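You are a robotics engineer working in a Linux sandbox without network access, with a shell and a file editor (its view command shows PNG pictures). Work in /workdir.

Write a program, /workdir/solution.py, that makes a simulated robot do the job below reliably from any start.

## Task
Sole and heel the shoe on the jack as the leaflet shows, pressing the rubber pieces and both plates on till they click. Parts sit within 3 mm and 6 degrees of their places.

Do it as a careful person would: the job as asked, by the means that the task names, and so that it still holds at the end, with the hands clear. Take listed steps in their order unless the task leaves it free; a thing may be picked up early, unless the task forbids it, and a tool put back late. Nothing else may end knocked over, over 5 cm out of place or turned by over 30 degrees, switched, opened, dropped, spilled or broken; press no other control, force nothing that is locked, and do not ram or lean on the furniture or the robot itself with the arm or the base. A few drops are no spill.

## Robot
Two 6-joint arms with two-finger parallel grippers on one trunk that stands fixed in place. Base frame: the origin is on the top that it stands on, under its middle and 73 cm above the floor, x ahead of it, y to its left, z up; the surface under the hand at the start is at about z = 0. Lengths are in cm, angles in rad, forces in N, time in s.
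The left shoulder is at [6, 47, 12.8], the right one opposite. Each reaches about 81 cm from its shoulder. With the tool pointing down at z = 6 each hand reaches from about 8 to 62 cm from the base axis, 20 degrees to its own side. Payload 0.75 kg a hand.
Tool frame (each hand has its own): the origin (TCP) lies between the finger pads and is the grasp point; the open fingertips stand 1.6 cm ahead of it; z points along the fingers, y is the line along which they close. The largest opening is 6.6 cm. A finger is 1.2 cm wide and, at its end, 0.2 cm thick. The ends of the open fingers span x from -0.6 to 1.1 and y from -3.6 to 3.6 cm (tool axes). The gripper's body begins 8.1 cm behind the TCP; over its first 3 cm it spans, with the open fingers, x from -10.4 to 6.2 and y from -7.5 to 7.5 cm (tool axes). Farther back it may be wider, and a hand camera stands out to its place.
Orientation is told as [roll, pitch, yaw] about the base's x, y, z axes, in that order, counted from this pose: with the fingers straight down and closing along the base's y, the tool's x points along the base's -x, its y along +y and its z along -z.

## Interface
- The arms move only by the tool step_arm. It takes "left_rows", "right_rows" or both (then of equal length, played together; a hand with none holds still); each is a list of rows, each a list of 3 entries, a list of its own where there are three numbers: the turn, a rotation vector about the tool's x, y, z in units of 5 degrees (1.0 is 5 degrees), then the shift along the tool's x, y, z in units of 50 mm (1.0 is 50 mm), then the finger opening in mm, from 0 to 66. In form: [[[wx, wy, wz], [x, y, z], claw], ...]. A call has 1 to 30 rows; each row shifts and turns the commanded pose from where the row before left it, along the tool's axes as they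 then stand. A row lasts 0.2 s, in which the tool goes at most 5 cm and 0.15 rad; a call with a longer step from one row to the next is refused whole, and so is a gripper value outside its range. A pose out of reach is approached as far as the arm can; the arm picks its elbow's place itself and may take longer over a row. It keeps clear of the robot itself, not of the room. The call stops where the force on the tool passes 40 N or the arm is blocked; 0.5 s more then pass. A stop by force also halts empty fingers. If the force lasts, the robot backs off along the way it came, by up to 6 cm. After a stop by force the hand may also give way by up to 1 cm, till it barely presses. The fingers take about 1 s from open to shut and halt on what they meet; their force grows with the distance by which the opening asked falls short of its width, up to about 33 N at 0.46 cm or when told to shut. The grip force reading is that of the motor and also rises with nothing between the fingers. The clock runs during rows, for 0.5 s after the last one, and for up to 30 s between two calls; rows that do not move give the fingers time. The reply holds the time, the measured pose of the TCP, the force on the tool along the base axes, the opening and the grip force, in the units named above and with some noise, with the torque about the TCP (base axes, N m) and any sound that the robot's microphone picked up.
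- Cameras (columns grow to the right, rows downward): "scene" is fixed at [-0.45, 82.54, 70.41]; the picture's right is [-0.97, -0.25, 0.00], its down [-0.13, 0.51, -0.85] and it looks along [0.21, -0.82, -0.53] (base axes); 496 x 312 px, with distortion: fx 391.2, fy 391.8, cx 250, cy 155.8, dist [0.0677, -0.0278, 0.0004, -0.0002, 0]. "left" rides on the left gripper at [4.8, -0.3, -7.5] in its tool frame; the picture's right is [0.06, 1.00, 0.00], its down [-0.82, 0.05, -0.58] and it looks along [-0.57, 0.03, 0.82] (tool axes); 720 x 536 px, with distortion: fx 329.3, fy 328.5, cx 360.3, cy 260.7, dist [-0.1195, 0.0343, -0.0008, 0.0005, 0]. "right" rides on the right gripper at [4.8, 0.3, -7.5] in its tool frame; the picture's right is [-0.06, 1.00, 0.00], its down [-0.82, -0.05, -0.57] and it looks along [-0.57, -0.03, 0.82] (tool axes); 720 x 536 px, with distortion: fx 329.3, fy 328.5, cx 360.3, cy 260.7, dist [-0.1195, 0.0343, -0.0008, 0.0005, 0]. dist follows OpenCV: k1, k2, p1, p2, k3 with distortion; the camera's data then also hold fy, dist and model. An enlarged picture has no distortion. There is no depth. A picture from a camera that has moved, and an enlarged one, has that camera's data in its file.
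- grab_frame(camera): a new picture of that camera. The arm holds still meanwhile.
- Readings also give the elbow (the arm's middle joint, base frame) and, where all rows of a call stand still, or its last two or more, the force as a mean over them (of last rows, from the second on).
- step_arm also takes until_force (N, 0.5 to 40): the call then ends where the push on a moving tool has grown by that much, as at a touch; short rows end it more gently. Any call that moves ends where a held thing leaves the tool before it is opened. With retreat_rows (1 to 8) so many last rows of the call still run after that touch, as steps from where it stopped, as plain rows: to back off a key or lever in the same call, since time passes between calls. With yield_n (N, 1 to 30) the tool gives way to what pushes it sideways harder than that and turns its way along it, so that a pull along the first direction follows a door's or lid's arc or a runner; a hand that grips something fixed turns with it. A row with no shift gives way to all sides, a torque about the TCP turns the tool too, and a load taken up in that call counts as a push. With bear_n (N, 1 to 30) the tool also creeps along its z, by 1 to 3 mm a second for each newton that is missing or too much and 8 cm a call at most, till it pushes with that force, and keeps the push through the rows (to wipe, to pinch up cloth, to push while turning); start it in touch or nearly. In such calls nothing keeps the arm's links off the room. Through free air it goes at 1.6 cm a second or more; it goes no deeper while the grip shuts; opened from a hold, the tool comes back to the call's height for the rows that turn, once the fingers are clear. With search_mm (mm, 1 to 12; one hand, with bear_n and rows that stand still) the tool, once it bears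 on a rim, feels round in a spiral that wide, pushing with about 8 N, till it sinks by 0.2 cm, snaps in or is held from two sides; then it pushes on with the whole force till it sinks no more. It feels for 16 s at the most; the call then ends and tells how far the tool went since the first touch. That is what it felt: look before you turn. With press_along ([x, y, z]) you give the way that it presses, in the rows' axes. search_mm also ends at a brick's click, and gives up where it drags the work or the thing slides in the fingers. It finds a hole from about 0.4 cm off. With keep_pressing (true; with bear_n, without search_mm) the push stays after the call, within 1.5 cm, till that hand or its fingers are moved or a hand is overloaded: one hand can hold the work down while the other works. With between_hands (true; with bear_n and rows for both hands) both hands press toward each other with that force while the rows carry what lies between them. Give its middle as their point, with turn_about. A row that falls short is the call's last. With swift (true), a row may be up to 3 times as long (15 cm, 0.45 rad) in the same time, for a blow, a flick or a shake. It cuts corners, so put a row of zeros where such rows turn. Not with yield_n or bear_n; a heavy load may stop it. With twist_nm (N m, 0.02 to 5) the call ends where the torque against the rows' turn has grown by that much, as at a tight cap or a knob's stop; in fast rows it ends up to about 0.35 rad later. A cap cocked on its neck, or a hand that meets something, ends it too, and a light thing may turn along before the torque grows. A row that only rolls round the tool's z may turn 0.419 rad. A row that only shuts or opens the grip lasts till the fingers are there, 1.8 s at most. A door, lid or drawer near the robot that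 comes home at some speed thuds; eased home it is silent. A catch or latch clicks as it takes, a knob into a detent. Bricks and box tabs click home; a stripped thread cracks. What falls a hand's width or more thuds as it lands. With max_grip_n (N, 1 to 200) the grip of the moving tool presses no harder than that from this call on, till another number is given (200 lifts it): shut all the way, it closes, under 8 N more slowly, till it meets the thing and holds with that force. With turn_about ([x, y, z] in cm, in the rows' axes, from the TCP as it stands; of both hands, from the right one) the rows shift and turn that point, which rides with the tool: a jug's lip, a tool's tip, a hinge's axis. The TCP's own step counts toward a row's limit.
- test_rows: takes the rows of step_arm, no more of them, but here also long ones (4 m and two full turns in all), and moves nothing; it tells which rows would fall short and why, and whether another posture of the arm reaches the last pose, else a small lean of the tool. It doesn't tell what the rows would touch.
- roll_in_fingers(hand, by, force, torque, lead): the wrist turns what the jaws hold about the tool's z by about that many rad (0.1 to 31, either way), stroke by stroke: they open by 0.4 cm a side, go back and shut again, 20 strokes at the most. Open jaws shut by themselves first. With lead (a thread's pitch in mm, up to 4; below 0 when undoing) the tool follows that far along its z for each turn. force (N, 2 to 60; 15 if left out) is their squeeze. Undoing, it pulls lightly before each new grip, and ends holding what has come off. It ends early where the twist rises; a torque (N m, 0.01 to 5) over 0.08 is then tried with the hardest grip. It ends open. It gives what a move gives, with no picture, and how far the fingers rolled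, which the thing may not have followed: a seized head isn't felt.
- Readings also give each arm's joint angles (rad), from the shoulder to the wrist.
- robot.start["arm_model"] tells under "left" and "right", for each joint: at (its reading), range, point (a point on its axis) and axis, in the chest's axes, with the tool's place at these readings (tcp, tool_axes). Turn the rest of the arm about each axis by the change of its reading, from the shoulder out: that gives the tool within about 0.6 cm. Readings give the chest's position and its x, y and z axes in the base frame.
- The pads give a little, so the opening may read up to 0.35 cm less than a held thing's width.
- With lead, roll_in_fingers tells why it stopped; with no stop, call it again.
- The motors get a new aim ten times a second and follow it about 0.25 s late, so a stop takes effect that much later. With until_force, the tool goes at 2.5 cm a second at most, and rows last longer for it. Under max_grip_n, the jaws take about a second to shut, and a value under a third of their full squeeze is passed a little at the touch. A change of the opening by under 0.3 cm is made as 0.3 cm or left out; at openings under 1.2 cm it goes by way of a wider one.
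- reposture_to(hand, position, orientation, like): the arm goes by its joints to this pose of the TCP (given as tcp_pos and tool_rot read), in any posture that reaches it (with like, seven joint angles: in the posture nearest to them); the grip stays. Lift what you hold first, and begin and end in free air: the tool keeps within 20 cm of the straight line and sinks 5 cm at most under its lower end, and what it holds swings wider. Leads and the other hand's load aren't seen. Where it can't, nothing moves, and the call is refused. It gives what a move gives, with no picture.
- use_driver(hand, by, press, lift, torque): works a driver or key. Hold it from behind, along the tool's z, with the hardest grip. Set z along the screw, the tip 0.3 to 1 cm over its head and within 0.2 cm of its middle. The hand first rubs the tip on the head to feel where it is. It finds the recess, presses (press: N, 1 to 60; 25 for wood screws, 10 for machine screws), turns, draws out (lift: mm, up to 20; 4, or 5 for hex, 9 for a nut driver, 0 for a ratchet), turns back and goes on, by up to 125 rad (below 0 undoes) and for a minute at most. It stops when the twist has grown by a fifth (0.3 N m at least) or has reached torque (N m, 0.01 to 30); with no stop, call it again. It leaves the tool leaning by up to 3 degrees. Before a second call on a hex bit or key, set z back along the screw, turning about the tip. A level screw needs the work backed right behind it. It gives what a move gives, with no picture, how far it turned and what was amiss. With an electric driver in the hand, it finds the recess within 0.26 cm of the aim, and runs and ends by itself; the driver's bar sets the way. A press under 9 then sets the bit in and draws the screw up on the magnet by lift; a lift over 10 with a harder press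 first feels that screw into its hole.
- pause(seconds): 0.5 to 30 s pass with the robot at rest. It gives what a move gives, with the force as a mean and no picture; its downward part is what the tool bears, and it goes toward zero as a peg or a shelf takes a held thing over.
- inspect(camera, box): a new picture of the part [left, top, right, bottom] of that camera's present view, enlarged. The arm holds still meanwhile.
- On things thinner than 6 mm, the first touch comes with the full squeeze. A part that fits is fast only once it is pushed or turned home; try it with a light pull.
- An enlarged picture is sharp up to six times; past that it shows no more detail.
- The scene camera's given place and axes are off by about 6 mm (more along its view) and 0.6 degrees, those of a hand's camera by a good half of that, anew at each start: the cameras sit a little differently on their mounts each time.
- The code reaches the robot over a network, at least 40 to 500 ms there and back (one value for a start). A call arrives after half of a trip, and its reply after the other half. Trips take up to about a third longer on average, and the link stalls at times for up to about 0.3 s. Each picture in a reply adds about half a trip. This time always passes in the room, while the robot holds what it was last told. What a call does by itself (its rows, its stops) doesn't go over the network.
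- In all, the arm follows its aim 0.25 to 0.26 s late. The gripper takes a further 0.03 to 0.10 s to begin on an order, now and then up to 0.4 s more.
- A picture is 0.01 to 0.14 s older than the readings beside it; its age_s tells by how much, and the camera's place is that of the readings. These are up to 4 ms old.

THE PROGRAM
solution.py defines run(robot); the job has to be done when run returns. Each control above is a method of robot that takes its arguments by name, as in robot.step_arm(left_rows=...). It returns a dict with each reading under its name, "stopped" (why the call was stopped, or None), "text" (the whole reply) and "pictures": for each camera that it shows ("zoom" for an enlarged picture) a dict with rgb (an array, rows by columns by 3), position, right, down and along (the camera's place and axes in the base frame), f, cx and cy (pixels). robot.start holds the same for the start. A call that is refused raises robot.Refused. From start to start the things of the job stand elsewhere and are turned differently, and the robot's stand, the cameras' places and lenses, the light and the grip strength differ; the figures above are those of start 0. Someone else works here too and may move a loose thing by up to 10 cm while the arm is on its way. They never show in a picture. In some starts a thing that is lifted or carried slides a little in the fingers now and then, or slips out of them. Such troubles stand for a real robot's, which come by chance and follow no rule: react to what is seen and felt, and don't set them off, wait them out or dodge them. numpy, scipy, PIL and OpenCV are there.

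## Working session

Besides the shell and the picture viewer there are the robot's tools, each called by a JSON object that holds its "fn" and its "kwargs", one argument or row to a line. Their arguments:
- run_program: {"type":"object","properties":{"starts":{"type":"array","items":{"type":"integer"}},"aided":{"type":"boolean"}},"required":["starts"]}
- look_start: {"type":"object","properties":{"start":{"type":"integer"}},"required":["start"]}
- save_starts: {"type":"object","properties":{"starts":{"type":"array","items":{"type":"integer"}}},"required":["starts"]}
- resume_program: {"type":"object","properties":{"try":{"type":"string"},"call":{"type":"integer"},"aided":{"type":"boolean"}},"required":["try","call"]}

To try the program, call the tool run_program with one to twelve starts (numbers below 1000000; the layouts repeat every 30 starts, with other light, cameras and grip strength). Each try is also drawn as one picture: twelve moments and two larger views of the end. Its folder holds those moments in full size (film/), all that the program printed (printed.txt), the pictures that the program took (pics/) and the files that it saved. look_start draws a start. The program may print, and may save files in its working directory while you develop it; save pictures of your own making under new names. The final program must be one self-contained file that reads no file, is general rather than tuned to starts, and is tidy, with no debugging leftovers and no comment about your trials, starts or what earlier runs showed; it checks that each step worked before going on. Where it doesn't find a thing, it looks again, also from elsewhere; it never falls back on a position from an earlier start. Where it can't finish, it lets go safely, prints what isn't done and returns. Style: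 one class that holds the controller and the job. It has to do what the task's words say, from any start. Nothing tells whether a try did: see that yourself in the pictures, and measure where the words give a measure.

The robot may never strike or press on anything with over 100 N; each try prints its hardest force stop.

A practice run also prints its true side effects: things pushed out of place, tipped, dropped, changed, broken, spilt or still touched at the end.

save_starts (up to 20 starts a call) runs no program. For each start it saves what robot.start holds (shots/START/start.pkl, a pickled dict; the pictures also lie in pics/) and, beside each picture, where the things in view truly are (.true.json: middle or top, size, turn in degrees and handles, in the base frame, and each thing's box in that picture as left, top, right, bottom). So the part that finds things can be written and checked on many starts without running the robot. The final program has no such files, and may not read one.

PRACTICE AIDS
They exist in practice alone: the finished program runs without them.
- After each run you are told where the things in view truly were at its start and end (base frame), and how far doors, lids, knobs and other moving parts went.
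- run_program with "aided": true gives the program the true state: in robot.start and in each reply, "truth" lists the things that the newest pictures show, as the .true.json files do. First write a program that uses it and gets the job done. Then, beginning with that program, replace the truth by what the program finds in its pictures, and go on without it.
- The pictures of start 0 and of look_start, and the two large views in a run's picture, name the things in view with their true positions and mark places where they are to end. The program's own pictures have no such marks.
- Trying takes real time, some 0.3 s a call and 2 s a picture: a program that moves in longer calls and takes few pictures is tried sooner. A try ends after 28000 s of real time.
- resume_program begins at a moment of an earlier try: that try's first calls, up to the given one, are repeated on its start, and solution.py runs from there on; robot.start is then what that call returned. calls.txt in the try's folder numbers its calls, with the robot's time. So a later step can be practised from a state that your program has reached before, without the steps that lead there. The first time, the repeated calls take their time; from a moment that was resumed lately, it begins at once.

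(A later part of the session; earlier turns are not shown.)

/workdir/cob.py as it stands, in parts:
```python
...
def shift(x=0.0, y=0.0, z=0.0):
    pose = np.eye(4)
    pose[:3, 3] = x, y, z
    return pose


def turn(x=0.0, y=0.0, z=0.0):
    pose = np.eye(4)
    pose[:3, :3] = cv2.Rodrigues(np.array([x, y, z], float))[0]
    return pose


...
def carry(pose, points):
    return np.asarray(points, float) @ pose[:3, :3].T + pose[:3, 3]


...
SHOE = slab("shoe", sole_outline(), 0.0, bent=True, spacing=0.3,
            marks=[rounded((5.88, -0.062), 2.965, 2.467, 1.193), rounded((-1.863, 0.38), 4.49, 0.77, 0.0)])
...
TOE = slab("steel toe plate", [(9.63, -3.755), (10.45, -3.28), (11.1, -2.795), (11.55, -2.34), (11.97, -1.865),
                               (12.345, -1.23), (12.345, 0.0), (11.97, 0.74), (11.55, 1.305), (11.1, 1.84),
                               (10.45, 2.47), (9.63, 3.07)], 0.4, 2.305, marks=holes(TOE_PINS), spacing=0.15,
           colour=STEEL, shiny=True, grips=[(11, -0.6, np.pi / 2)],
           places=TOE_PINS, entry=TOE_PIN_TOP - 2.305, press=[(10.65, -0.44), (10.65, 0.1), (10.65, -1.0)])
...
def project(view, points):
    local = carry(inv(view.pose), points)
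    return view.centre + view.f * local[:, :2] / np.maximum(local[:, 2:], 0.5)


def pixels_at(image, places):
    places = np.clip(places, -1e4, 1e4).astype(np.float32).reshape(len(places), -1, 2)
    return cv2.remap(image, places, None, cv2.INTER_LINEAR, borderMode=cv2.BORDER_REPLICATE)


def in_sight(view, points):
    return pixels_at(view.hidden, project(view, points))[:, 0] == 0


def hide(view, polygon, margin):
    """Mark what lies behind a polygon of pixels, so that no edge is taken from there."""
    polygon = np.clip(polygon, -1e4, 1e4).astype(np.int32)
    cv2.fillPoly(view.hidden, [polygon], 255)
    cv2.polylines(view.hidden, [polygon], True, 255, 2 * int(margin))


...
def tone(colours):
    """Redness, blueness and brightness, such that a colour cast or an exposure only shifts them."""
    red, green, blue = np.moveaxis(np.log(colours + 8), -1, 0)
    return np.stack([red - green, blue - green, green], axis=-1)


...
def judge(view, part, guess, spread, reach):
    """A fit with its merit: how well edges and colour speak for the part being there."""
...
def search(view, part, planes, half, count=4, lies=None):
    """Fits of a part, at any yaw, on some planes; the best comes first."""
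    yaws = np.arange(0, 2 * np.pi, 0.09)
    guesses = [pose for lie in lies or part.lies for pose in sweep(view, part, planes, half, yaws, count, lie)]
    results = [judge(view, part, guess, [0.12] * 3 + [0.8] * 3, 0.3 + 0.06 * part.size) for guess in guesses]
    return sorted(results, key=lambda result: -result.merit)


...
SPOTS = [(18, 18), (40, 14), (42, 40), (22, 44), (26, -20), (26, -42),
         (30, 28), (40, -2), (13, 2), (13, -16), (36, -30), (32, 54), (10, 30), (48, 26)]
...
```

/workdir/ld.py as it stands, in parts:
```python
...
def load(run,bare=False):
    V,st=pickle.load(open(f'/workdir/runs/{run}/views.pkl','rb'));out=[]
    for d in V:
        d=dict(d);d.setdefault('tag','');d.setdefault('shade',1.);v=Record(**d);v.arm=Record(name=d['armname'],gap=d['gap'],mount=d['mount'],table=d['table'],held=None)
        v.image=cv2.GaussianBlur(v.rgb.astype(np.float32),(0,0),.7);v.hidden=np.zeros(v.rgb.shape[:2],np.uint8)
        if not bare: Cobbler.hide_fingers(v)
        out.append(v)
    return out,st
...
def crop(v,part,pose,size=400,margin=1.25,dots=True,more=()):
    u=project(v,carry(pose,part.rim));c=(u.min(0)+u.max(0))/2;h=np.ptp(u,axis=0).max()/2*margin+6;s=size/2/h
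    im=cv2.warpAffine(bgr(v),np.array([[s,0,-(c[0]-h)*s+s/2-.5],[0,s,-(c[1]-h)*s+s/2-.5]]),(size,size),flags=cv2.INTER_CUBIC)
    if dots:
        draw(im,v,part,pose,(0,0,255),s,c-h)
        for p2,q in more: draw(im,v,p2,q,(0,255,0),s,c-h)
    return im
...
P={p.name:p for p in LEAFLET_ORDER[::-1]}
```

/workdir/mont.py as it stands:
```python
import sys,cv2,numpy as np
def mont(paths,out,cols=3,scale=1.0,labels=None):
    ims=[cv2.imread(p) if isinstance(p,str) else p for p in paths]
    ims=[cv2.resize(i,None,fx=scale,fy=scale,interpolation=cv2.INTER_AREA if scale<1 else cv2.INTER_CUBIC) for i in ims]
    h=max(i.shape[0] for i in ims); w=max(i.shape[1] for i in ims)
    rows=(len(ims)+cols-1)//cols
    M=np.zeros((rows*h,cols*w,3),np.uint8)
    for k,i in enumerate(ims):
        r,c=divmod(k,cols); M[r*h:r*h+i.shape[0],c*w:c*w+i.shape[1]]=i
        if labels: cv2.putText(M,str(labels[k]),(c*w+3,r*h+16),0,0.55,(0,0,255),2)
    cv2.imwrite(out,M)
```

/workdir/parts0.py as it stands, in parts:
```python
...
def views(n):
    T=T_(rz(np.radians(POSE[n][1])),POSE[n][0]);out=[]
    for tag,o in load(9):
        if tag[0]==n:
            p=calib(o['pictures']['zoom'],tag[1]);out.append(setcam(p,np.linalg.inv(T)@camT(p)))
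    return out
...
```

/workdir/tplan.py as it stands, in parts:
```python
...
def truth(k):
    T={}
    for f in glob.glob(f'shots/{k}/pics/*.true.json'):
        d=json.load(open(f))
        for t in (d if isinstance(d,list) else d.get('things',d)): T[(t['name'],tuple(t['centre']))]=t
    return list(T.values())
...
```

```bash
cd /workdir; cat ov.sh; echo; ./ov.sh 036_start60 "HALT|CHECK|plan|nudge|comb|lies|thread|take com|seat" 170 | tail -50
```

```text
#!/bin/bash
# overview of a run
grep -E "${2:-CHECKPOINT|HALT|thread|nudge|felt|heard|stopped|robot.s body|Error|plan|at part|gripped}" runs/$1/log.txt | sed -E 's/ r=[0-9]+//; s/ +/ /g; s/\b0\./\./g; s/([0-9]\.[0-9]{2})[0-9]+/\1/g; s/(\.[0-9]{2})[0-9]+/\1/g; s/\[ /[/g; s/ \]/]/g' | cut -c1-${3:-125}

[0 t=0] take command [. . . . . . . . . . . .]
[13 t=28] take command [. . . . . . . . . . . .]
[40 t=86] CHECKPOINT 40 steel shank
[40 t=86] plan steel shank left cost .83 tilt 7 [.13 -. .07] w 1.40 
[64 t=138] take command [. -.00 .00 -.00 .01 .00 . -.01 -.01 -.00 .01 .00]
[67 t=140] seat 21 steel shank sup .94 merit .88 colour .81
[67 t=140] lies [.04 -.00 .00 .02 -.02 -.02] astray .22
[74 t=151] comb miss 1.0 gap .0 [-.01 -.01 .00 .05 -.00 .09]
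[80 t=160] comb miss .9 gap .0 [.00 -.00 -. -.13 .01 -.14]
[84 t=163] seat 22 steel shank sup .90 merit .75 colour .72
[84 t=163] lies [.00 -.00 .00 .05 -.03 .28] astray .33
[84 t=163] CHECKPOINT 84 cork filler
[84 t=163] plan cork filler left cost 1.25 tilt 34 [.38 -. .38] w 4.79 
[90 t=174] take command [.00 .00 .00 -.00 -.00 .01 .00 -.00 -.00 -.00 -.00 .01]
[115 t=214] seat 28 cork filler sup .88 merit .85 colour .91
[115 t=214] lies [-.01 -.00 -.00 -.01 -.19 .42] astray .51
[120 t=224] comb miss .4 gap .0 [.00 .00 -.00 .04 .08 .02]
[129 t=238] comb miss .5 gap .0 [-.00 .00 -. .04 .03 -.03]
[133 t=241] seat 29 cork filler sup .84 merit .82 colour .94
[133 t=241] lies [-.01 -.00 -. -.00 -.08 .40] astray .47
[133 t=241] CHECKPOINT 133 leather outsole
[133 t=241] plan leather outsole left cost 1.85 tilt 28 [-6.83 .02 -1.25] w 6.09 ('via', array([7.58, 15.82, 1.33]), True)
[152 t=290] plan leather outsole left cost .02 tilt 0 [-3.63 .28 -1.18] w 5.60 
[176 t=333] thread [. .] miss .9 entry 3.08 oh .58 [.09 -.00 2.83 .08 .01 2.70] [1.8 -2.3 4.3]
[186 t=347] seat 40 leather outsole sup .87 merit .77 colour .94
[186 t=347] lies [-.04 -.00 .00 -.00 -.02 .48] astray 1.00
[189 t=356] seat 41 leather outsole sup .44 merit .42 colour .86
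[189 t=356] HALT the leather outsole is not in its seat
[195 t=366] seat 43 leather outsole sup .45 merit .43 colour .86
[195 t=366] HALT the leather outsole is not in its seat
[201 t=377] seat 45 leather outsole sup .44 merit .42 colour .88
[201 t=377] HALT the leather outsole is not in its seat
[207 t=390] seat 47 leather outsole sup .45 merit .43 colour .88
[207 t=390] HALT the leather outsole is not in its seat
[213 t=400] seat 49 leather outsole sup .43 merit .42 colour .89
[213 t=400] HALT the leather outsole is not in its seat
 self.comb(thing)
 File "solution.py", line 1959, in comb
 self.inspect_seat(arm, thing)
 File "solution.py", line 1923, in inspect_seat
 raise Halt(f"the {part.name} is not in its seat")
<run_path>.Halt: the leather outsole is not in its seat
 self.say("HALT", why)
[213 t=400] CHECKPOINT 213 fail
[215 t=403] CHECKPOINT 215 end
```

```bash
cd /workdir; ./ov.sh 036_start37 "HALT|CHECK|plan|nudge|take com" 150 | tail -60
```

```text
[0 t=0] take command [. . . . . . . . . . . .]
[2 t=4] take command [. . . . . . . . . . . .]
[43 t=97] CHECKPOINT 43 steel shank
[43 t=97] plan steel shank left cost .64 tilt 0 [.01 -. -.02] w 1.40 
[89 t=186] CHECKPOINT 89 cork filler
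[89 t=186] plan cork filler left cost .65 tilt 14 [.26 -. .21] w 4.79 
[137 t=266] CHECKPOINT 137 leather outsole
[137 t=266] plan leather outsole left cost .08 tilt 0 [-3.63 .28 -1.18] w 5.60 
[176 t=345] CHECKPOINT 176 brown heel lift
[176 t=345] plan brown heel lift right cost .91 tilt 34 [.10 . .38] w 6.16 
[181 t=358] take command [.00 .00 -.00 -.00 .00 .01 .00 .00 -.01 -.00 .00 .01]
[184 t=363] take command [-.00 .00 . .02 -.00 -.02 -.00 . .00 .02 -.00 -.02]
[200 t=388] take command [-. .00 .00 .00 .00 .00 -. -. -.01 .00 .00 .00]
[228 t=424] CHECKPOINT 228 tan heel lift
[228 t=424] plan tan heel lift right cost 1.02 tilt 34 [.10 . .38] w 6.16 
[228 t=424] take command [.00 .01 -.00 -.00 .01 .00 .00 .00 -.02 -.00 .01 .00]
[259 t=476] CHECKPOINT 259 brown heel lift
[259 t=476] plan brown heel lift right cost 1.93 tilt 21 [.82 . .27] w 6.16 ('via', array([13., -12., .]), False)
[263 t=492] nudge right [. . -.8 . . .] cost .27 opening 4.3 [. -. -1.]
[270 t=508] nudged [.00 -.00 -.79 .03 -.31 .00] [-2.4 -5. 8.3]
[271 t=510] plan brown heel lift right cost 1.57 tilt 28 [.77 .00 .33] w 6.13 
[273 t=516] take command [.00 -. .00 -.00 .00 .01 .00 .00 -.00 -.00 .00 .01]
[284 t=536] take command [-.00 .00 .00 .00 .00 -.01 -.00 .00 . .00 .00 -.01]
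[291 t=546] take command [-.00 .00 . .01 .00 -.01 -.00 .00 -.00 .01 .00 -.01]
[309 t=571] CHECKPOINT 309 tan heel lift
[309 t=571] plan tan heel lift right cost 1.54 tilt 21 [.82 . .27] w 6.16 ('via', array([13., 12., .]), False)
[330 t=619] plan tan heel lift left cost .35 tilt 7 [.64 . .16] w 6.16 
[372 t=694] CHECKPOINT 372 rubber heel piece
[372 t=694] plan rubber heel piece right cost 1.61 tilt 0 [.49 . .15] w 6.16 ('via', array([13., -8., .]), False)
[394 t=739] plan rubber heel piece left cost .34 tilt 7 [.64 . .21] w 6.16 
[449 t=835] CHECKPOINT 449 brass heel plate
[449 t=835] plan brass heel plate right cost 1.70 tilt 7 [. .15 .16] w 2.63 ('via', array([13. , -16. , .4]), False)
[467 t=880] plan brass heel plate right cost 1.54 tilt 0 [. -. .1] w 2.63 ('via', array([13. , -16. , .4]), False)
[471 t=890] plan brass heel plate left cost .46 tilt 14 [-. -.26 .21] w 2.63 
[522 t=972] CHECKPOINT 522 rubber grip pad
[522 t=972] plan rubber grip pad left cost .21 tilt 14 [.13 . .21] w 5.38 
[584 t=1070] CHECKPOINT 584 steel toe plate
[587 t=1078] HALT the steel toe plate is not where it was
[596 t=1093] HALT the steel toe plate is not where it was
[600 t=1099] plan steel toe plate left cost 2.24 tilt 0 [. -.25 .1] w 2.71 ('via', array([13., 8., .]), False)
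[604 t=1112] HALT the steel toe plate is not where it was
[608 t=1119] plan steel toe plate left cost 2.25 tilt 14 [-. -.52 .21] w 2.71 ('via', array([13., 8., .]), False)
[612 t=1129] HALT the steel toe plate is not where it was
[616 t=1136] plan steel toe plate left cost 2.23 tilt 0 [. -.25 .1] w 2.71 ('via', array([13., 8., .]), False)
[620 t=1146] HALT the steel toe plate is not where it was
 plan = self.approach(thing, aside)
 self.say("HALT", why)
[620 t=1146] CHECKPOINT 620 fail
[622 t=1150] CHECKPOINT 622 end
```

```bash
cd /workdir; cat sv.py; cat lg.sh; ./lg.sh 036_start60 167 195 "route" | cut -c1-170; python sv.py 036_start60 39 40 41 42
```

```text
"""sv.py run n n n ... : montage of views with the believed poses"""
from ld import *
from mont import mont
import sys
def show(v,dots=True):
    im=bgr(v)
    if dots:
        A=sketch(pieces=[(SHOE,SHOE.seat)] if not v.placed else [(LEAFLET_ORDER[k],m) for k,m in v.placed[:1]+v.placed[1:][-1:]]);draw(im,v,A,v.shoe,(0,255,0))
        if v.held: draw(im,v,P[v.held[0]],v.tool@v.held[1],(0,0,255))
        for p,m in zip(LEAFLET_ORDER,v.things):
            if m is not None and m[2,3]<10 and carry(inv(v.pose),m[:3,3])[2]>2: draw(im,v,p,m,(255,0,0))
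        for u in project(v,carry(v.tool,finger_model(v.gap).marks)): cv2.circle(im,tuple(int(x) for x in u),1,(0,255,255),-1)
    return im
if __name__=='__main__':
    V,st=load(sys.argv[1]);N=sys.argv[2:]
    mont([show(V[int(n.rstrip('r'))],not n.endswith('r')) for n in N],'v/a.png',2 if len(N)<5 else 3,1 if len(N)<5 else .85,N)
#!/bin/bash
# lg.sh run from_call to_call [exclude]
awk -v a=$2 -v b=$3 '{ if (match($0,/\[[0-9]+ /)) {n=substr($0,RSTART+1,RLENGTH-2)+0}; if (n>=a && n<=b) print }' /workdir/runs/$1/log.txt | grep -Ev "${4:-   now|  settle}" | sed -E 's/ t=[0-9.]+( r=[0-9]+)?//; s/ +/ /g; s/\b0\./\./g; s/([0-9]\.[0-9]{3})[0-9]+/\1/g; s/(\.[0-9]{3})[0-9]+/\1/g' | cut -c1-200
[167] hold 36 sup .77 seen .73 [ .09 .077 .001 -.073 -.027 -.022] None
[167] shoe 36 sup .79 seen .37 [ . -.002 .007 .035 .095 -.058]
[171] hold 37 sup .86 seen .73 [-.001 .002 -. .007 -.001 -. ] None
[171] shoe 37 sup .00 seen .00 [-. .002 . .002 . . ]
[171] settle [-.001 .005 .002 -.043 .04 -.244] [-1. 1. 1. 1. -1. -1.]
[172] settle [-.001 .005 . -.052 .023 .014] [-1. 1. 1. 1. -1. 1.]
[173] settle [-.004 -.005 -.004 .029 -.08 .128] [-1. 1. 1. 1. 1. 1.]
[174] settle [-.003 -.003 .002 -.004 -.031 .142] [-1. 1. 1. 1. -1. -1.]
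[175] lower [ .003 . -. -.028 .106 -.137] [ 1.8 -2.3 4.3]
[176] hold 38 sup .86 seen .72 [ .001 .055 -.002 .02 . -.001] None
[176] thread [. .] miss .9 entry 3.08 oh .58 [ .092 -.001 2.835 .088 .01 2.701] [ 1.8 -2.3 4.3]
[178] hold 39 sup .81 seen .72 [-. . . .018 . -.013] None
[178] settle [ .006 .01 -. -.041 .091 -.636] [-1. -1. 1. 1. -1. -1.]
[179] settle [ .017 .01 -.003 .059 .022 -.441] [-1. -1. 1. 1. -1. -1.]
[180] settle [ .008 .005 -.001 -.007 -.038 -.011] [-1. 1. 1. 1. 1. -1.]
[181] lower [ .004 -.002 -.001 -.026 .036 -.281] [-.8 -.4 3.6]
[186] seat 40 leather outsole sup .87 merit .77 colour .94
[186] shoe 40 sup .00 seen .00 [-. .002 . .002 . . ]
[186] lies [-.041 -.001 .004 -.001 -.021 .482] astray 1.00
[186] poise right cost .18 [ . . -1.]
[189] seat 41 leather outsole sup .44 merit .42 colour .86
[189] HALT the leather outsole is not in its seat
[193] on shoe 42 merit .80 colour .77 [.05 .147 .484]
[193] poise right cost .15 [ . . -1.]
[195] seat 43 leather outsole sup .45 merit .43 colour .86
[195] HALT the leather outsole is not in its seat
```

View /workdir/v/a.png

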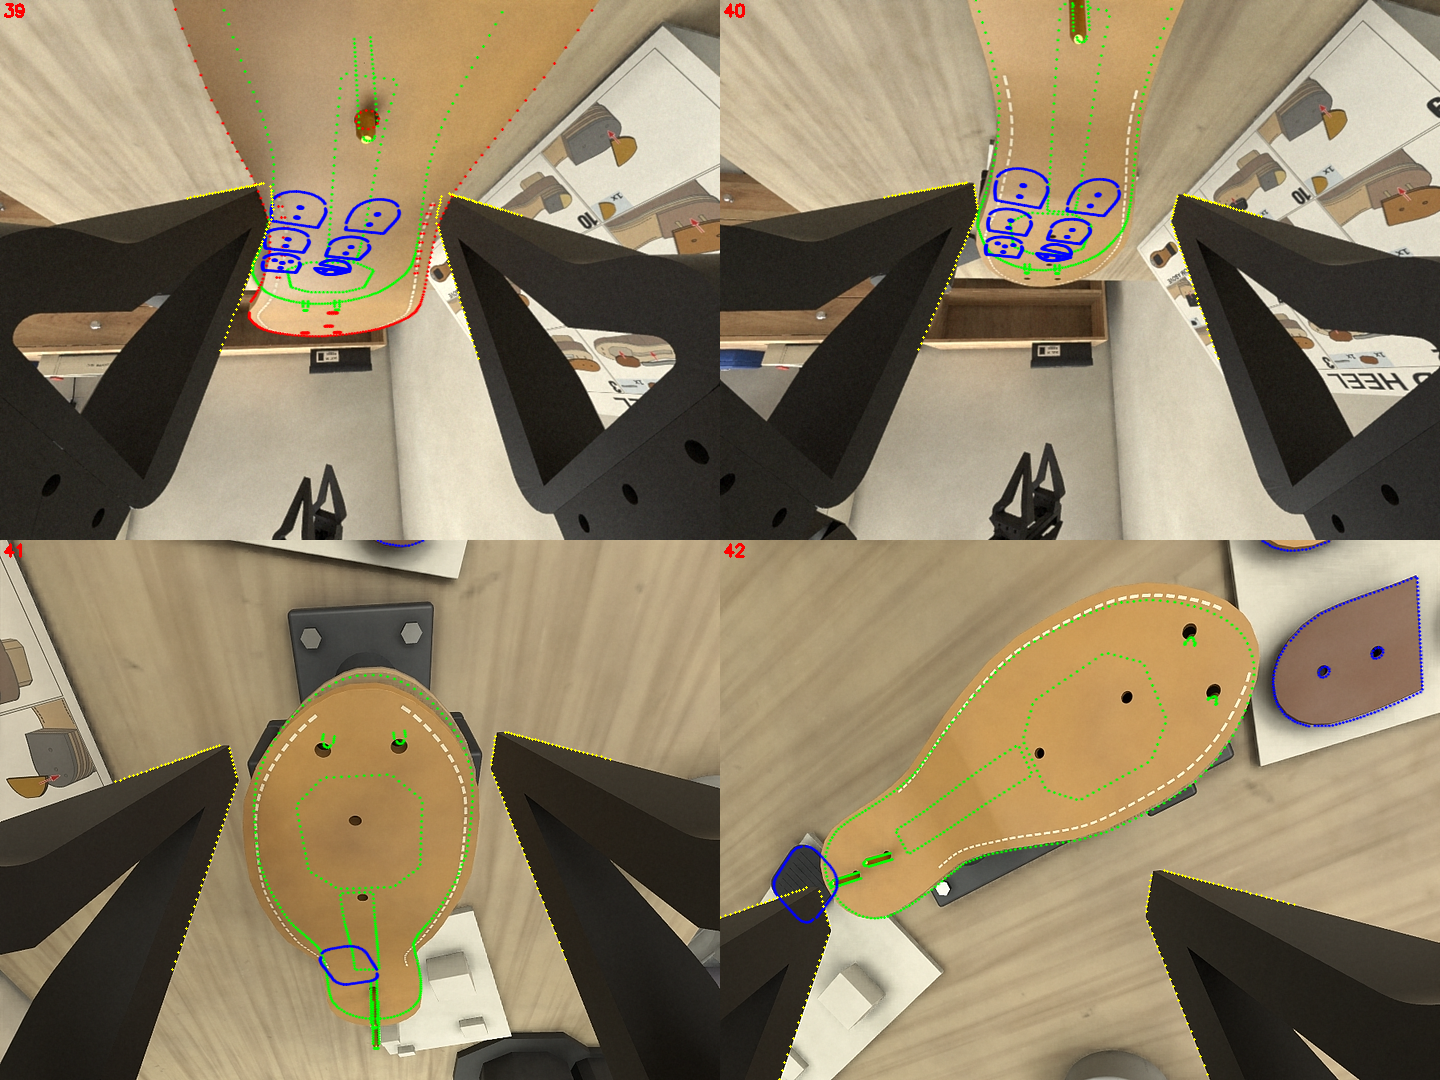

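```bash
cd /workdir; grep -h "lies" runs/03[4-6]*/log.txt | sed -E 's/.*astray//' | tr '\n' ' '; echo; grep -h -B2 "lies" runs/03[4-6]*/log.txt | grep -A2 -E "seat.*(outsole|lift)" | grep -E "lies" | sed -E 's/.*lies//; s/ +/ /g' | tr '\n' ';'; echo; grep -E "assign" runs/036_start37/log.txt | cut -c1-120 | head -12; ./lg.sh 036_start37 584 620 "route" | cut -c1-170 | head -40
```

```text
 0.59  0.49  0.51  0.48  0.11  0.16  0.16  0.30  0.06  0.28  0.71  0.32  0.49  0.46  0.07  0.13  0.20  0.07  0.09  0.23  0.09  0.06  0.26  0.47  0.07  0.06  0.08  0.12  0.12  0.30  0.05  0.45  0.79  0.06  0.15  0.12  0.23  1.58  0.11  0.18  0.23  0.06  0.42  0.25  0.48  0.45  0.10  0.05  0.08  0.15  0.09  0.27  0.36  0.12  0.22  0.33  0.51  0.47  1.00 
 [ 0.002 0.012 0.002 0.009 -0.05 -0.042] astray 0.11; [ 0.007 -0.006 0.004 0.019 0.068 -0.098] astray 0.16; [ 0.014 -0.002 0.004 -0.005 0.064 0.094] astray 0.16; [ 0. 0.003 -0.001 0.012 0.003 -0.056] astray 0.07; [ 0.004 0.003 0.007 -0.034 0.029 -0.095] astray 0.13; [ 0.007 -0.001 0. -0.05 -0.03 -0.161] astray 0.20; [ 0.001 0.002 -0.01 -0.02 0.035 -0.031] astray 0.09; [-0.001 -0.003 -0.002 0.036 0.014 0. ] astray 0.07; [-0.001 0.001 -0.008 -0.012 -0.028 -0. ] astray 0.06; [ 0.001 -0.002 0.028 -0.006 -0.004 0. ] astray 0.12; [ 0.001 -0.002 0.002 0.108 -0.016 -0. ] astray 0.12; [-0.001 -0.003 0.002 -0.04 0.01 0.023] astray 0.06; [ 0.01 -0.005 -0.004 0.019 0.131 0. ] astray 0.15; [-0.008 -0.012 0.004 0.045 0.055 0.028] astray 0.12; [ 0.006 -0.005 -0.001 -0.163 -0.08 0.117] astray 0.23; [ 0.003 0.323 -0.003 -0.046 -0.116 0.601] astray 1.58; [-0.007 0.008 -0. -0.037 0.09 0. ] astray 0.11; [-0.001 0.001 -0.002 -0.003 0.087 0. ] astray 0.10; [ 0.007 -0.003 0.001 -0.044 0.008 -0. ] astray 0.05; [ 0.008 -0.003 -0.009 0.003 0.04 -0. ] astray 0.08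; [-0.041 -0.001 0.004 -0.001 -0.021 0.482] astray 1.00;
[43 t=97 r=170] assign rubber grip pad 0.96 [43.257 29.074  1.691] 3
[43 t=97 r=170] assign cork filler 0.93 [41.776 38.177  1.976] 1
[43 t=97 r=170] assign steel shank 0.92 [40.316 17.386  0.305] 15
[43 t=97 r=170] assign leather outsole 0.59 [26.055 45.794  1.688] 10
[43 t=97 r=170] assign tan heel lift 0.87 [ 20.619 -25.368   1.584] 1
[43 t=97 r=170] assign brass heel plate 0.86 [ 28.722 -33.456   1.525] 2
[43 t=97 r=170] assign tan heel lift 0.84 [ 31.682 -18.082   1.71 ] 1
[43 t=97 r=170] assign brown heel lift 0.79 [ 22.412 -16.287   1.812] 1
[43 t=97 r=170] assign rubber heel piece 0.71 [ 19.023 -34.431   1.905] 1
[43 t=97 r=170] assign brown heel lift 0.71 [ 29.849 -27.064   2.019] 4
[43 t=97 r=170] assign steel toe plate 0.48 [ 15.66  -42.996   1.601] 6
[593 t=1088 r=1726] assign steel toe plate 0.43 [31.194 46.989  1.013] 1
[584] CHECKPOINT 584 steel toe plate
[587] examine 114 steel toe plate merit .27 sup .29 seen 1.00 [ 15.685 -43.924 1.657] slant 15.1
[587] HALT the steel toe plate is not where it was
[593] assign steel toe plate .43 [31.194 46.989 1.013] 1
[596] examine 116 steel toe plate merit .21 sup .26 seen 1.00 [30.332 46.68 .43 ] slant 17.5
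[596] HALT the steel toe plate is not where it was
[600] assign steel toe plate .43 [35.481 69.01 1.094] 4
[600] plan steel toe plate left cost 2.24 tilt 0 [ . -.257 .1 ] w 2.71 ('via', array([13., 8., .]), False)
[602] examine 118 steel toe plate merit .31 sup .36 seen 1.00 [34.948 68.923 .611] slant 21.0
[604] examine 119 steel toe plate merit .27 sup .31 seen 1.00 [35.215 68.445 .204] slant 10.5
[604] HALT the steel toe plate is not where it was
[608] assign steel toe plate .46 [36.093 67.811 1.345] 2
[608] plan steel toe plate left cost 2.25 tilt 14 [-. -.523 .219] w 2.71 ('via', array([13., 8., .]), False)
[610] examine 121 steel toe plate merit .31 sup .36 seen 1.00 [34.921 69.308 .656] slant 15.0
[612] examine 122 steel toe plate merit .25 sup .30 seen 1.00 [36.778 67.59 1.811] slant 35.6
[612] HALT the steel toe plate is not where it was
[616] assign steel toe plate .43 [32.834 68.231 .838] 1
[616] plan steel toe plate left cost 2.23 tilt 0 [ . -.257 .1 ] w 2.71 ('via', array([13., 8., .]), False)
[618] examine 124 steel toe plate merit .30 sup .34 seen 1.00 [34.614 68.219 .437] slant 24.7
[620] examine 125 steel toe plate merit .24 sup .27 seen 1.00 [35.427 67.339 2.992] slant 7.0
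[620] HALT the steel toe plate is not where it was
Traceback (most recent call last):
 File "solution.py", line 2075, in fit_on
 arm, unseated = self.move(thing), False
 ~~~~~~~~~^^^^^^^
 File "solution.py", line 2025, in move
 plan = self.approach(thing, aside)
 File "solution.py", line 1555, in approach
 raise Halt(f"the {thing.part.name} is not where it was")
<run_path>.Halt: the steel toe plate is not where it was

During handling of the above exception, another exception occurred:

Traceback (most recent call last):
 File "solution.py", line 2144, in run
 try: c.fit_on(t)
 ~~~~~~~~^^^
 File "/workdir/hook.py", line 69, in fit_on
 s.checkpoint(thing.part.name);return super().fit_on(thing)
 ~~~~~~~~~~~~~~^^^^^^^
```

```bash
cd /workdir; cat > t.py <<'EOF'
from ld import *
from mont import mont
ims=[];L=[]
for run,(x,y,yaw) in (('036_start37',(27.4,-39.3,-101)),('036_start60',(30.1,-47.9,-101))):
    V,st=load(run)
    pose=shift(x,y,1.8)@turn(z=np.radians(yaw))
    for k,v in enumerate(V[:20]):
        if v.shade<1 and v.things[0] is None and k>8:
            u=project(v,pose[None,:3,3])[0]
            if 0<u[0]<v.rgb.shape[1] and 0<u[1]<v.rgb.shape[0] and carry(inv(v.pose),pose[:3,3])[2]>0:
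                v.table=[a for a in st['arms'] if a['name']==v.armname][0]['table']
                r=max((judge(v,TOE,shift(a,b)@pose,[.12]*3+[.8]*3,.5) for a in(-.4,0,.4) for b in (-.4,0,.4)),key=lambda r:r.merit)
                col=pixels_at(v.image,project(v,carry(r.pose,TOE.inner)))[:,0]
                print(run,k,v.rgb.shape,u,'merit %.2f sup %.2f col %.2f seen %.2f'%(r.merit,r.support,r.colour,r.seen),np.median(tone(col),0)-v.table, 'dist',norm(v.pose[:3,3]-pose[:3,3]))
                ims+=[crop(v,TOE,r.pose,350,3,False),crop(v,TOE,r.pose,350,1.5)];L+=[str(k)]*2
mont(ims,'v/a.png',4,1,L)
EOF
python t.py
```

```text
036_start37 15 (540, 720, 3) [185.591 182.294] merit 0.38 sup 0.44 col 0.64 seen 1.00 [-0.093  0.14   0.419] dist 38.65303511559575
036_start37 16 (540, 720, 3) [388.02  168.173] merit 0.78 sup 0.83 col 0.82 seen 1.00 [-0.093  0.155  0.256] dist 33.07787767247491
036_start60 14 (540, 720, 3) [117.812 208.344] merit 0.79 sup 0.90 col 0.76 seen 0.74 [-0.082  0.182  0.416] dist 43.973284606852815
036_start60 15 (540, 720, 3) [306.871 199.652] merit 0.79 sup 0.84 col 0.80 seen 1.00 [-0.107  0.204  0.448] dist 34.13411859831498
```

View /workdir/v/a.png

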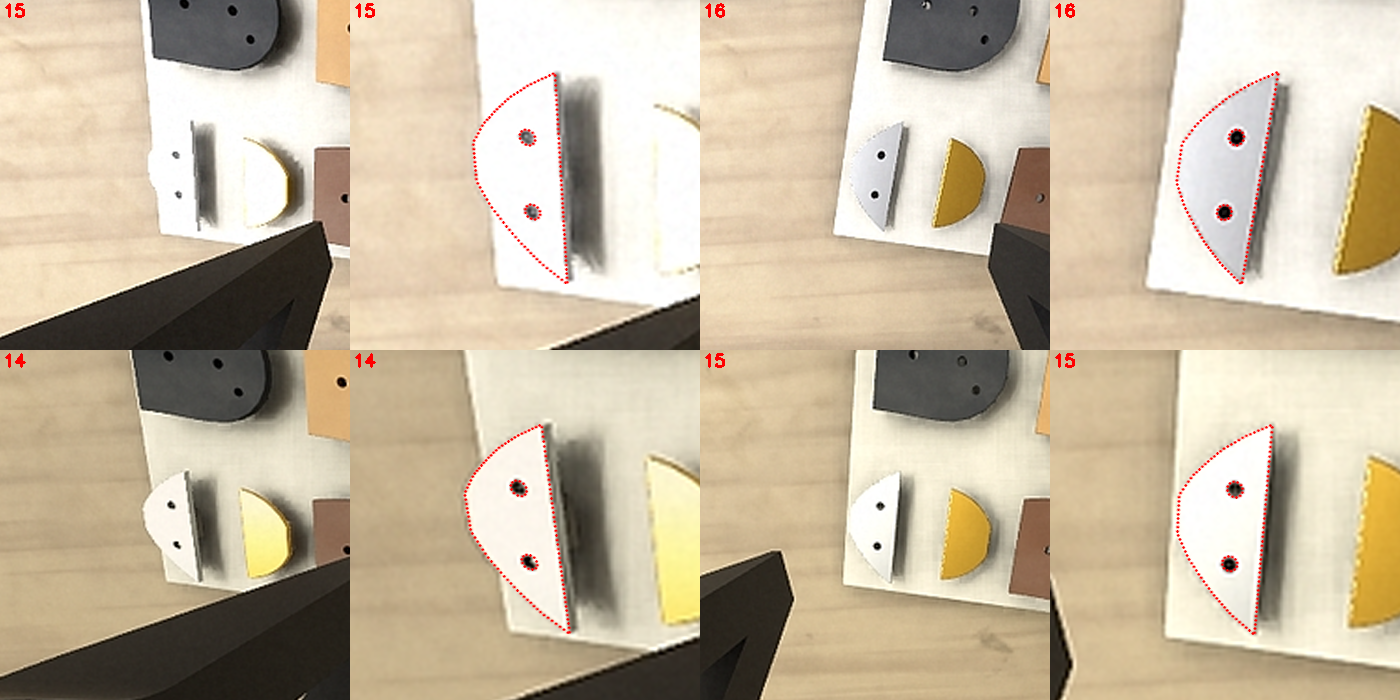

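```bash
cd /workdir; cat > ts.py <<'EOF'
from ld import *
import tplan,sys,time,cob,os
from multiprocessing import Pool
RUNS=[r for r in sorted(os.listdir('runs')) if r[:3]>='026' and os.path.exists(f'runs/{r}/views.pkl')]
def prep(run):
    V,st=load(run);S=[v for v in V if v.shade<1 and all(t is None for t in v.things)][-6:]
    if len(S)<6: return None
    for v,spot in zip(S,SPOTS):
        v.table=[a for a in st['arms'] if a['name']==v.armname][0]['table'];v.spot=spot
        top=carry(v.shoe@SHOE.seat,SHOE.rim[::4]);sc=np.vstack([top,top*[1,1,0]+[0,0,1.5]])
        if carry(inv(v.pose),sc)[:,2].min()>1: hide(v,cv2.convexHull(project(v,sc).astype(np.float32))[:,0],3)
    return S
def one(run):
    S=prep(run)
    if S is None: return run,None
    T=tplan.truth(int(run.split('start')[1].split('_')[0])%30);out=[]
    for name in NAMES:
        part=P[name];tr=np.array([t['centre'] for t in T if t['name']==name]).reshape(-1,3);t0=time.time()
        H=[r for v in S for r in search(v,part,[shift(*v.spot,1.2)],(22,33),COUNT) if r.pose[0,3]>2]
        d=np.array([norm(tr[:,:2]-r.pose[:2,3],axis=1).min() if len(tr) else 9 for r in H]);m=np.array([r.merit for r in H])
        out.append('%s %.2f(%d)/%.2f %.0fs'%(name.split()[1][:4],m[d<1.6].max(initial=0),(m[d<1.6]>.5).sum(),m[d>=1.6].max(initial=0),time.time()-t0))
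    return run,out
NAMES=['steel toe plate','brass heel plate','steel shank'];COUNT=int(sys.argv[1])
if __name__=='__main__':
  with Pool(2) as p:
    for run,o in p.imap(one,RUNS):
        if o: print(run,' | '.join(o),flush=True)
EOF
timeout 550 python ts.py 4
```

```text
031_start1 toe 0.46(0)/0.79 2s | heel 0.94(2)/0.59 2s | shan 0.93(6)/0.59 4s
031_start14 toe 0.69(1)/0.43 2s | heel 0.86(4)/0.40 1s | shan 0.86(4)/0.56 4s
032_start14 toe 0.84(1)/0.42 2s | heel 0.87(3)/0.49 1s | shan 0.85(3)/0.57 4s
032_start3 toe 0.77(2)/0.41 1s | heel 0.87(2)/0.57 1s | shan 0.76(6)/0.67 4s
033_start44 toe 0.00(0)/0.53 1s | heel 0.58(1)/0.52 1s | shan 0.91(3)/0.58 4s
033_start53 toe 0.00(0)/0.42 1s | heel 0.83(3)/0.60 1s | shan 0.90(5)/0.63 4s
034_start44 toe 0.00(0)/0.54 1s | heel 0.59(1)/0.47 1s | shan 0.91(2)/0.59 3s
034_start53 toe 0.00(0)/0.42 1s | heel 0.75(2)/0.60 1s | shan 0.92(4)/0.59 4s
035_start30 toe 0.71(1)/0.47 1s | heel 0.86(1)/0.55 1s | shan 0.92(2)/0.65 4s
035_start48 toe 0.00(0)/0.47 2s | heel 0.71(1)/0.55 2s | shan 0.92(4)/0.64 4s
036_start37 toe 0.78(1)/0.48 2s | heel 0.92(3)/0.53 1s | shan 0.92(5)/0.62 5s
036_start60 toe 0.78(2)/0.43 2s | heel 0.86(2)/0.57 1s | shan 0.85(2)/0.71 3s
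```

```bash
cd /workdir; sed -i "s/^NAMES=.*;COUNT/NAMES=['steel toe plate','brass heel plate'];COUNT/" ts.py; timeout 550 python ts.py 16
```

```text
031_start1 toe 0.46(0)/0.79 4s | heel 0.94(4)/0.59 2s
031_start14 toe 0.83(2)/0.43 3s | heel 0.86(6)/0.51 2s
032_start14 toe 0.84(2)/0.45 3s | heel 0.87(3)/0.49 2s
032_start3 toe 0.77(2)/0.51 4s | heel 0.87(3)/0.57 3s
033_start44 toe 0.00(0)/0.53 3s | heel 0.58(1)/0.52 3s
033_start53 toe 0.59(1)/0.49 3s | heel 0.83(3)/0.60 3s
034_start44 toe 0.00(0)/0.54 3s | heel 0.59(1)/0.47 2s
034_start53 toe 0.00(0)/0.48 3s | heel 0.75(2)/0.60 3s
035_start30 toe 0.71(2)/0.49 3s | heel 0.86(2)/0.55 3s
035_start48 toe 0.00(0)/0.49 2s | heel 0.71(1)/0.55 3s
036_start37 toe 0.78(1)/0.48 3s | heel 0.92(4)/0.54 2s
036_start60 toe 0.78(2)/0.43 3s | heel 0.86(2)/0.57 2s
```

```bash
cd /workdir; cat > t.py <<'EOF'
import sys;sys.argv=['','4']
from ts import *
from mont import mont
ims=[];L=[]
for run in ('031_start1','033_start44','034_start53','035_start48'):
    S=prep(run);T=tplan.truth(int(run.split('start')[1])%30);t=[t for t in T if t['name']=='steel toe plate'][0]
    pose=shift(*t['centre'][:2],1.8)@turn(z=np.radians(t['yaw']));print(run,t['centre'])
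    for k,v in enumerate(S):
        if in_sight(v,pose[None,:3,3])[0] and carry(inv(v.pose),pose[:3,3])[2]>0:
            r=max((judge(v,TOE,shift(a,b)@pose,[.12]*3+[.8]*3,.5) for a in(-.8,-.4,0,.4,.8) for b in (-.8,-.4,0,.4,.8)),key=lambda r:r.merit)
            col=pixels_at(v.image,project(v,carry(r.pose,TOE.inner)))[:,0]
            print('  ',k,'merit %.2f sup %.2f col %.2f seen %.2f'%(r.merit,r.support,r.colour,r.seen),np.median(tone(col),0)-v.table,r.pose[:3,3])
            ims+=[crop(v,TOE,r.pose,300,3,False)];L+=[run[-7:]+' '+str(k)]
mont(ims,'v/a.png',5,1,L)
EOF
python t.py
```

```text
031_start1 [26.7, -40.4, 2.0]
   4 merit 0.58 sup 0.69 col 0.56 seen 0.86 [-0.074  0.148  0.448] [ 28.204 -39.552   2.024]
   5 merit 0.54 sup 0.55 col 0.96 seen 1.00 [-0.099  0.169  0.157] [ 27.82  -39.766   3.485]
033_start44 [30.7, -51.7, 2.0]
   4 merit 0.35 sup 0.61 col 0.24 seen 0.64 [-0.051  0.102  0.452] [ 30.793 -51.539   1.963]
   5 merit 0.36 sup 0.57 col 0.21 seen 0.88 [-0.041  0.102  0.43 ] [ 30.823 -51.553   1.596]
034_start53 [31.9, -49.4, 2.0]
   5 merit 0.62 sup 0.82 col 0.39 seen 1.00 [-0.075  0.118  0.489] [ 31.51  -49.493   1.692]
035_start48 [31.4, -48.4, 2.0]
   5 merit 0.31 sup 0.31 col 0.95 seen 1.00 [-0.098  0.189  0.277] [ 31.375 -48.261   2.098]
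```

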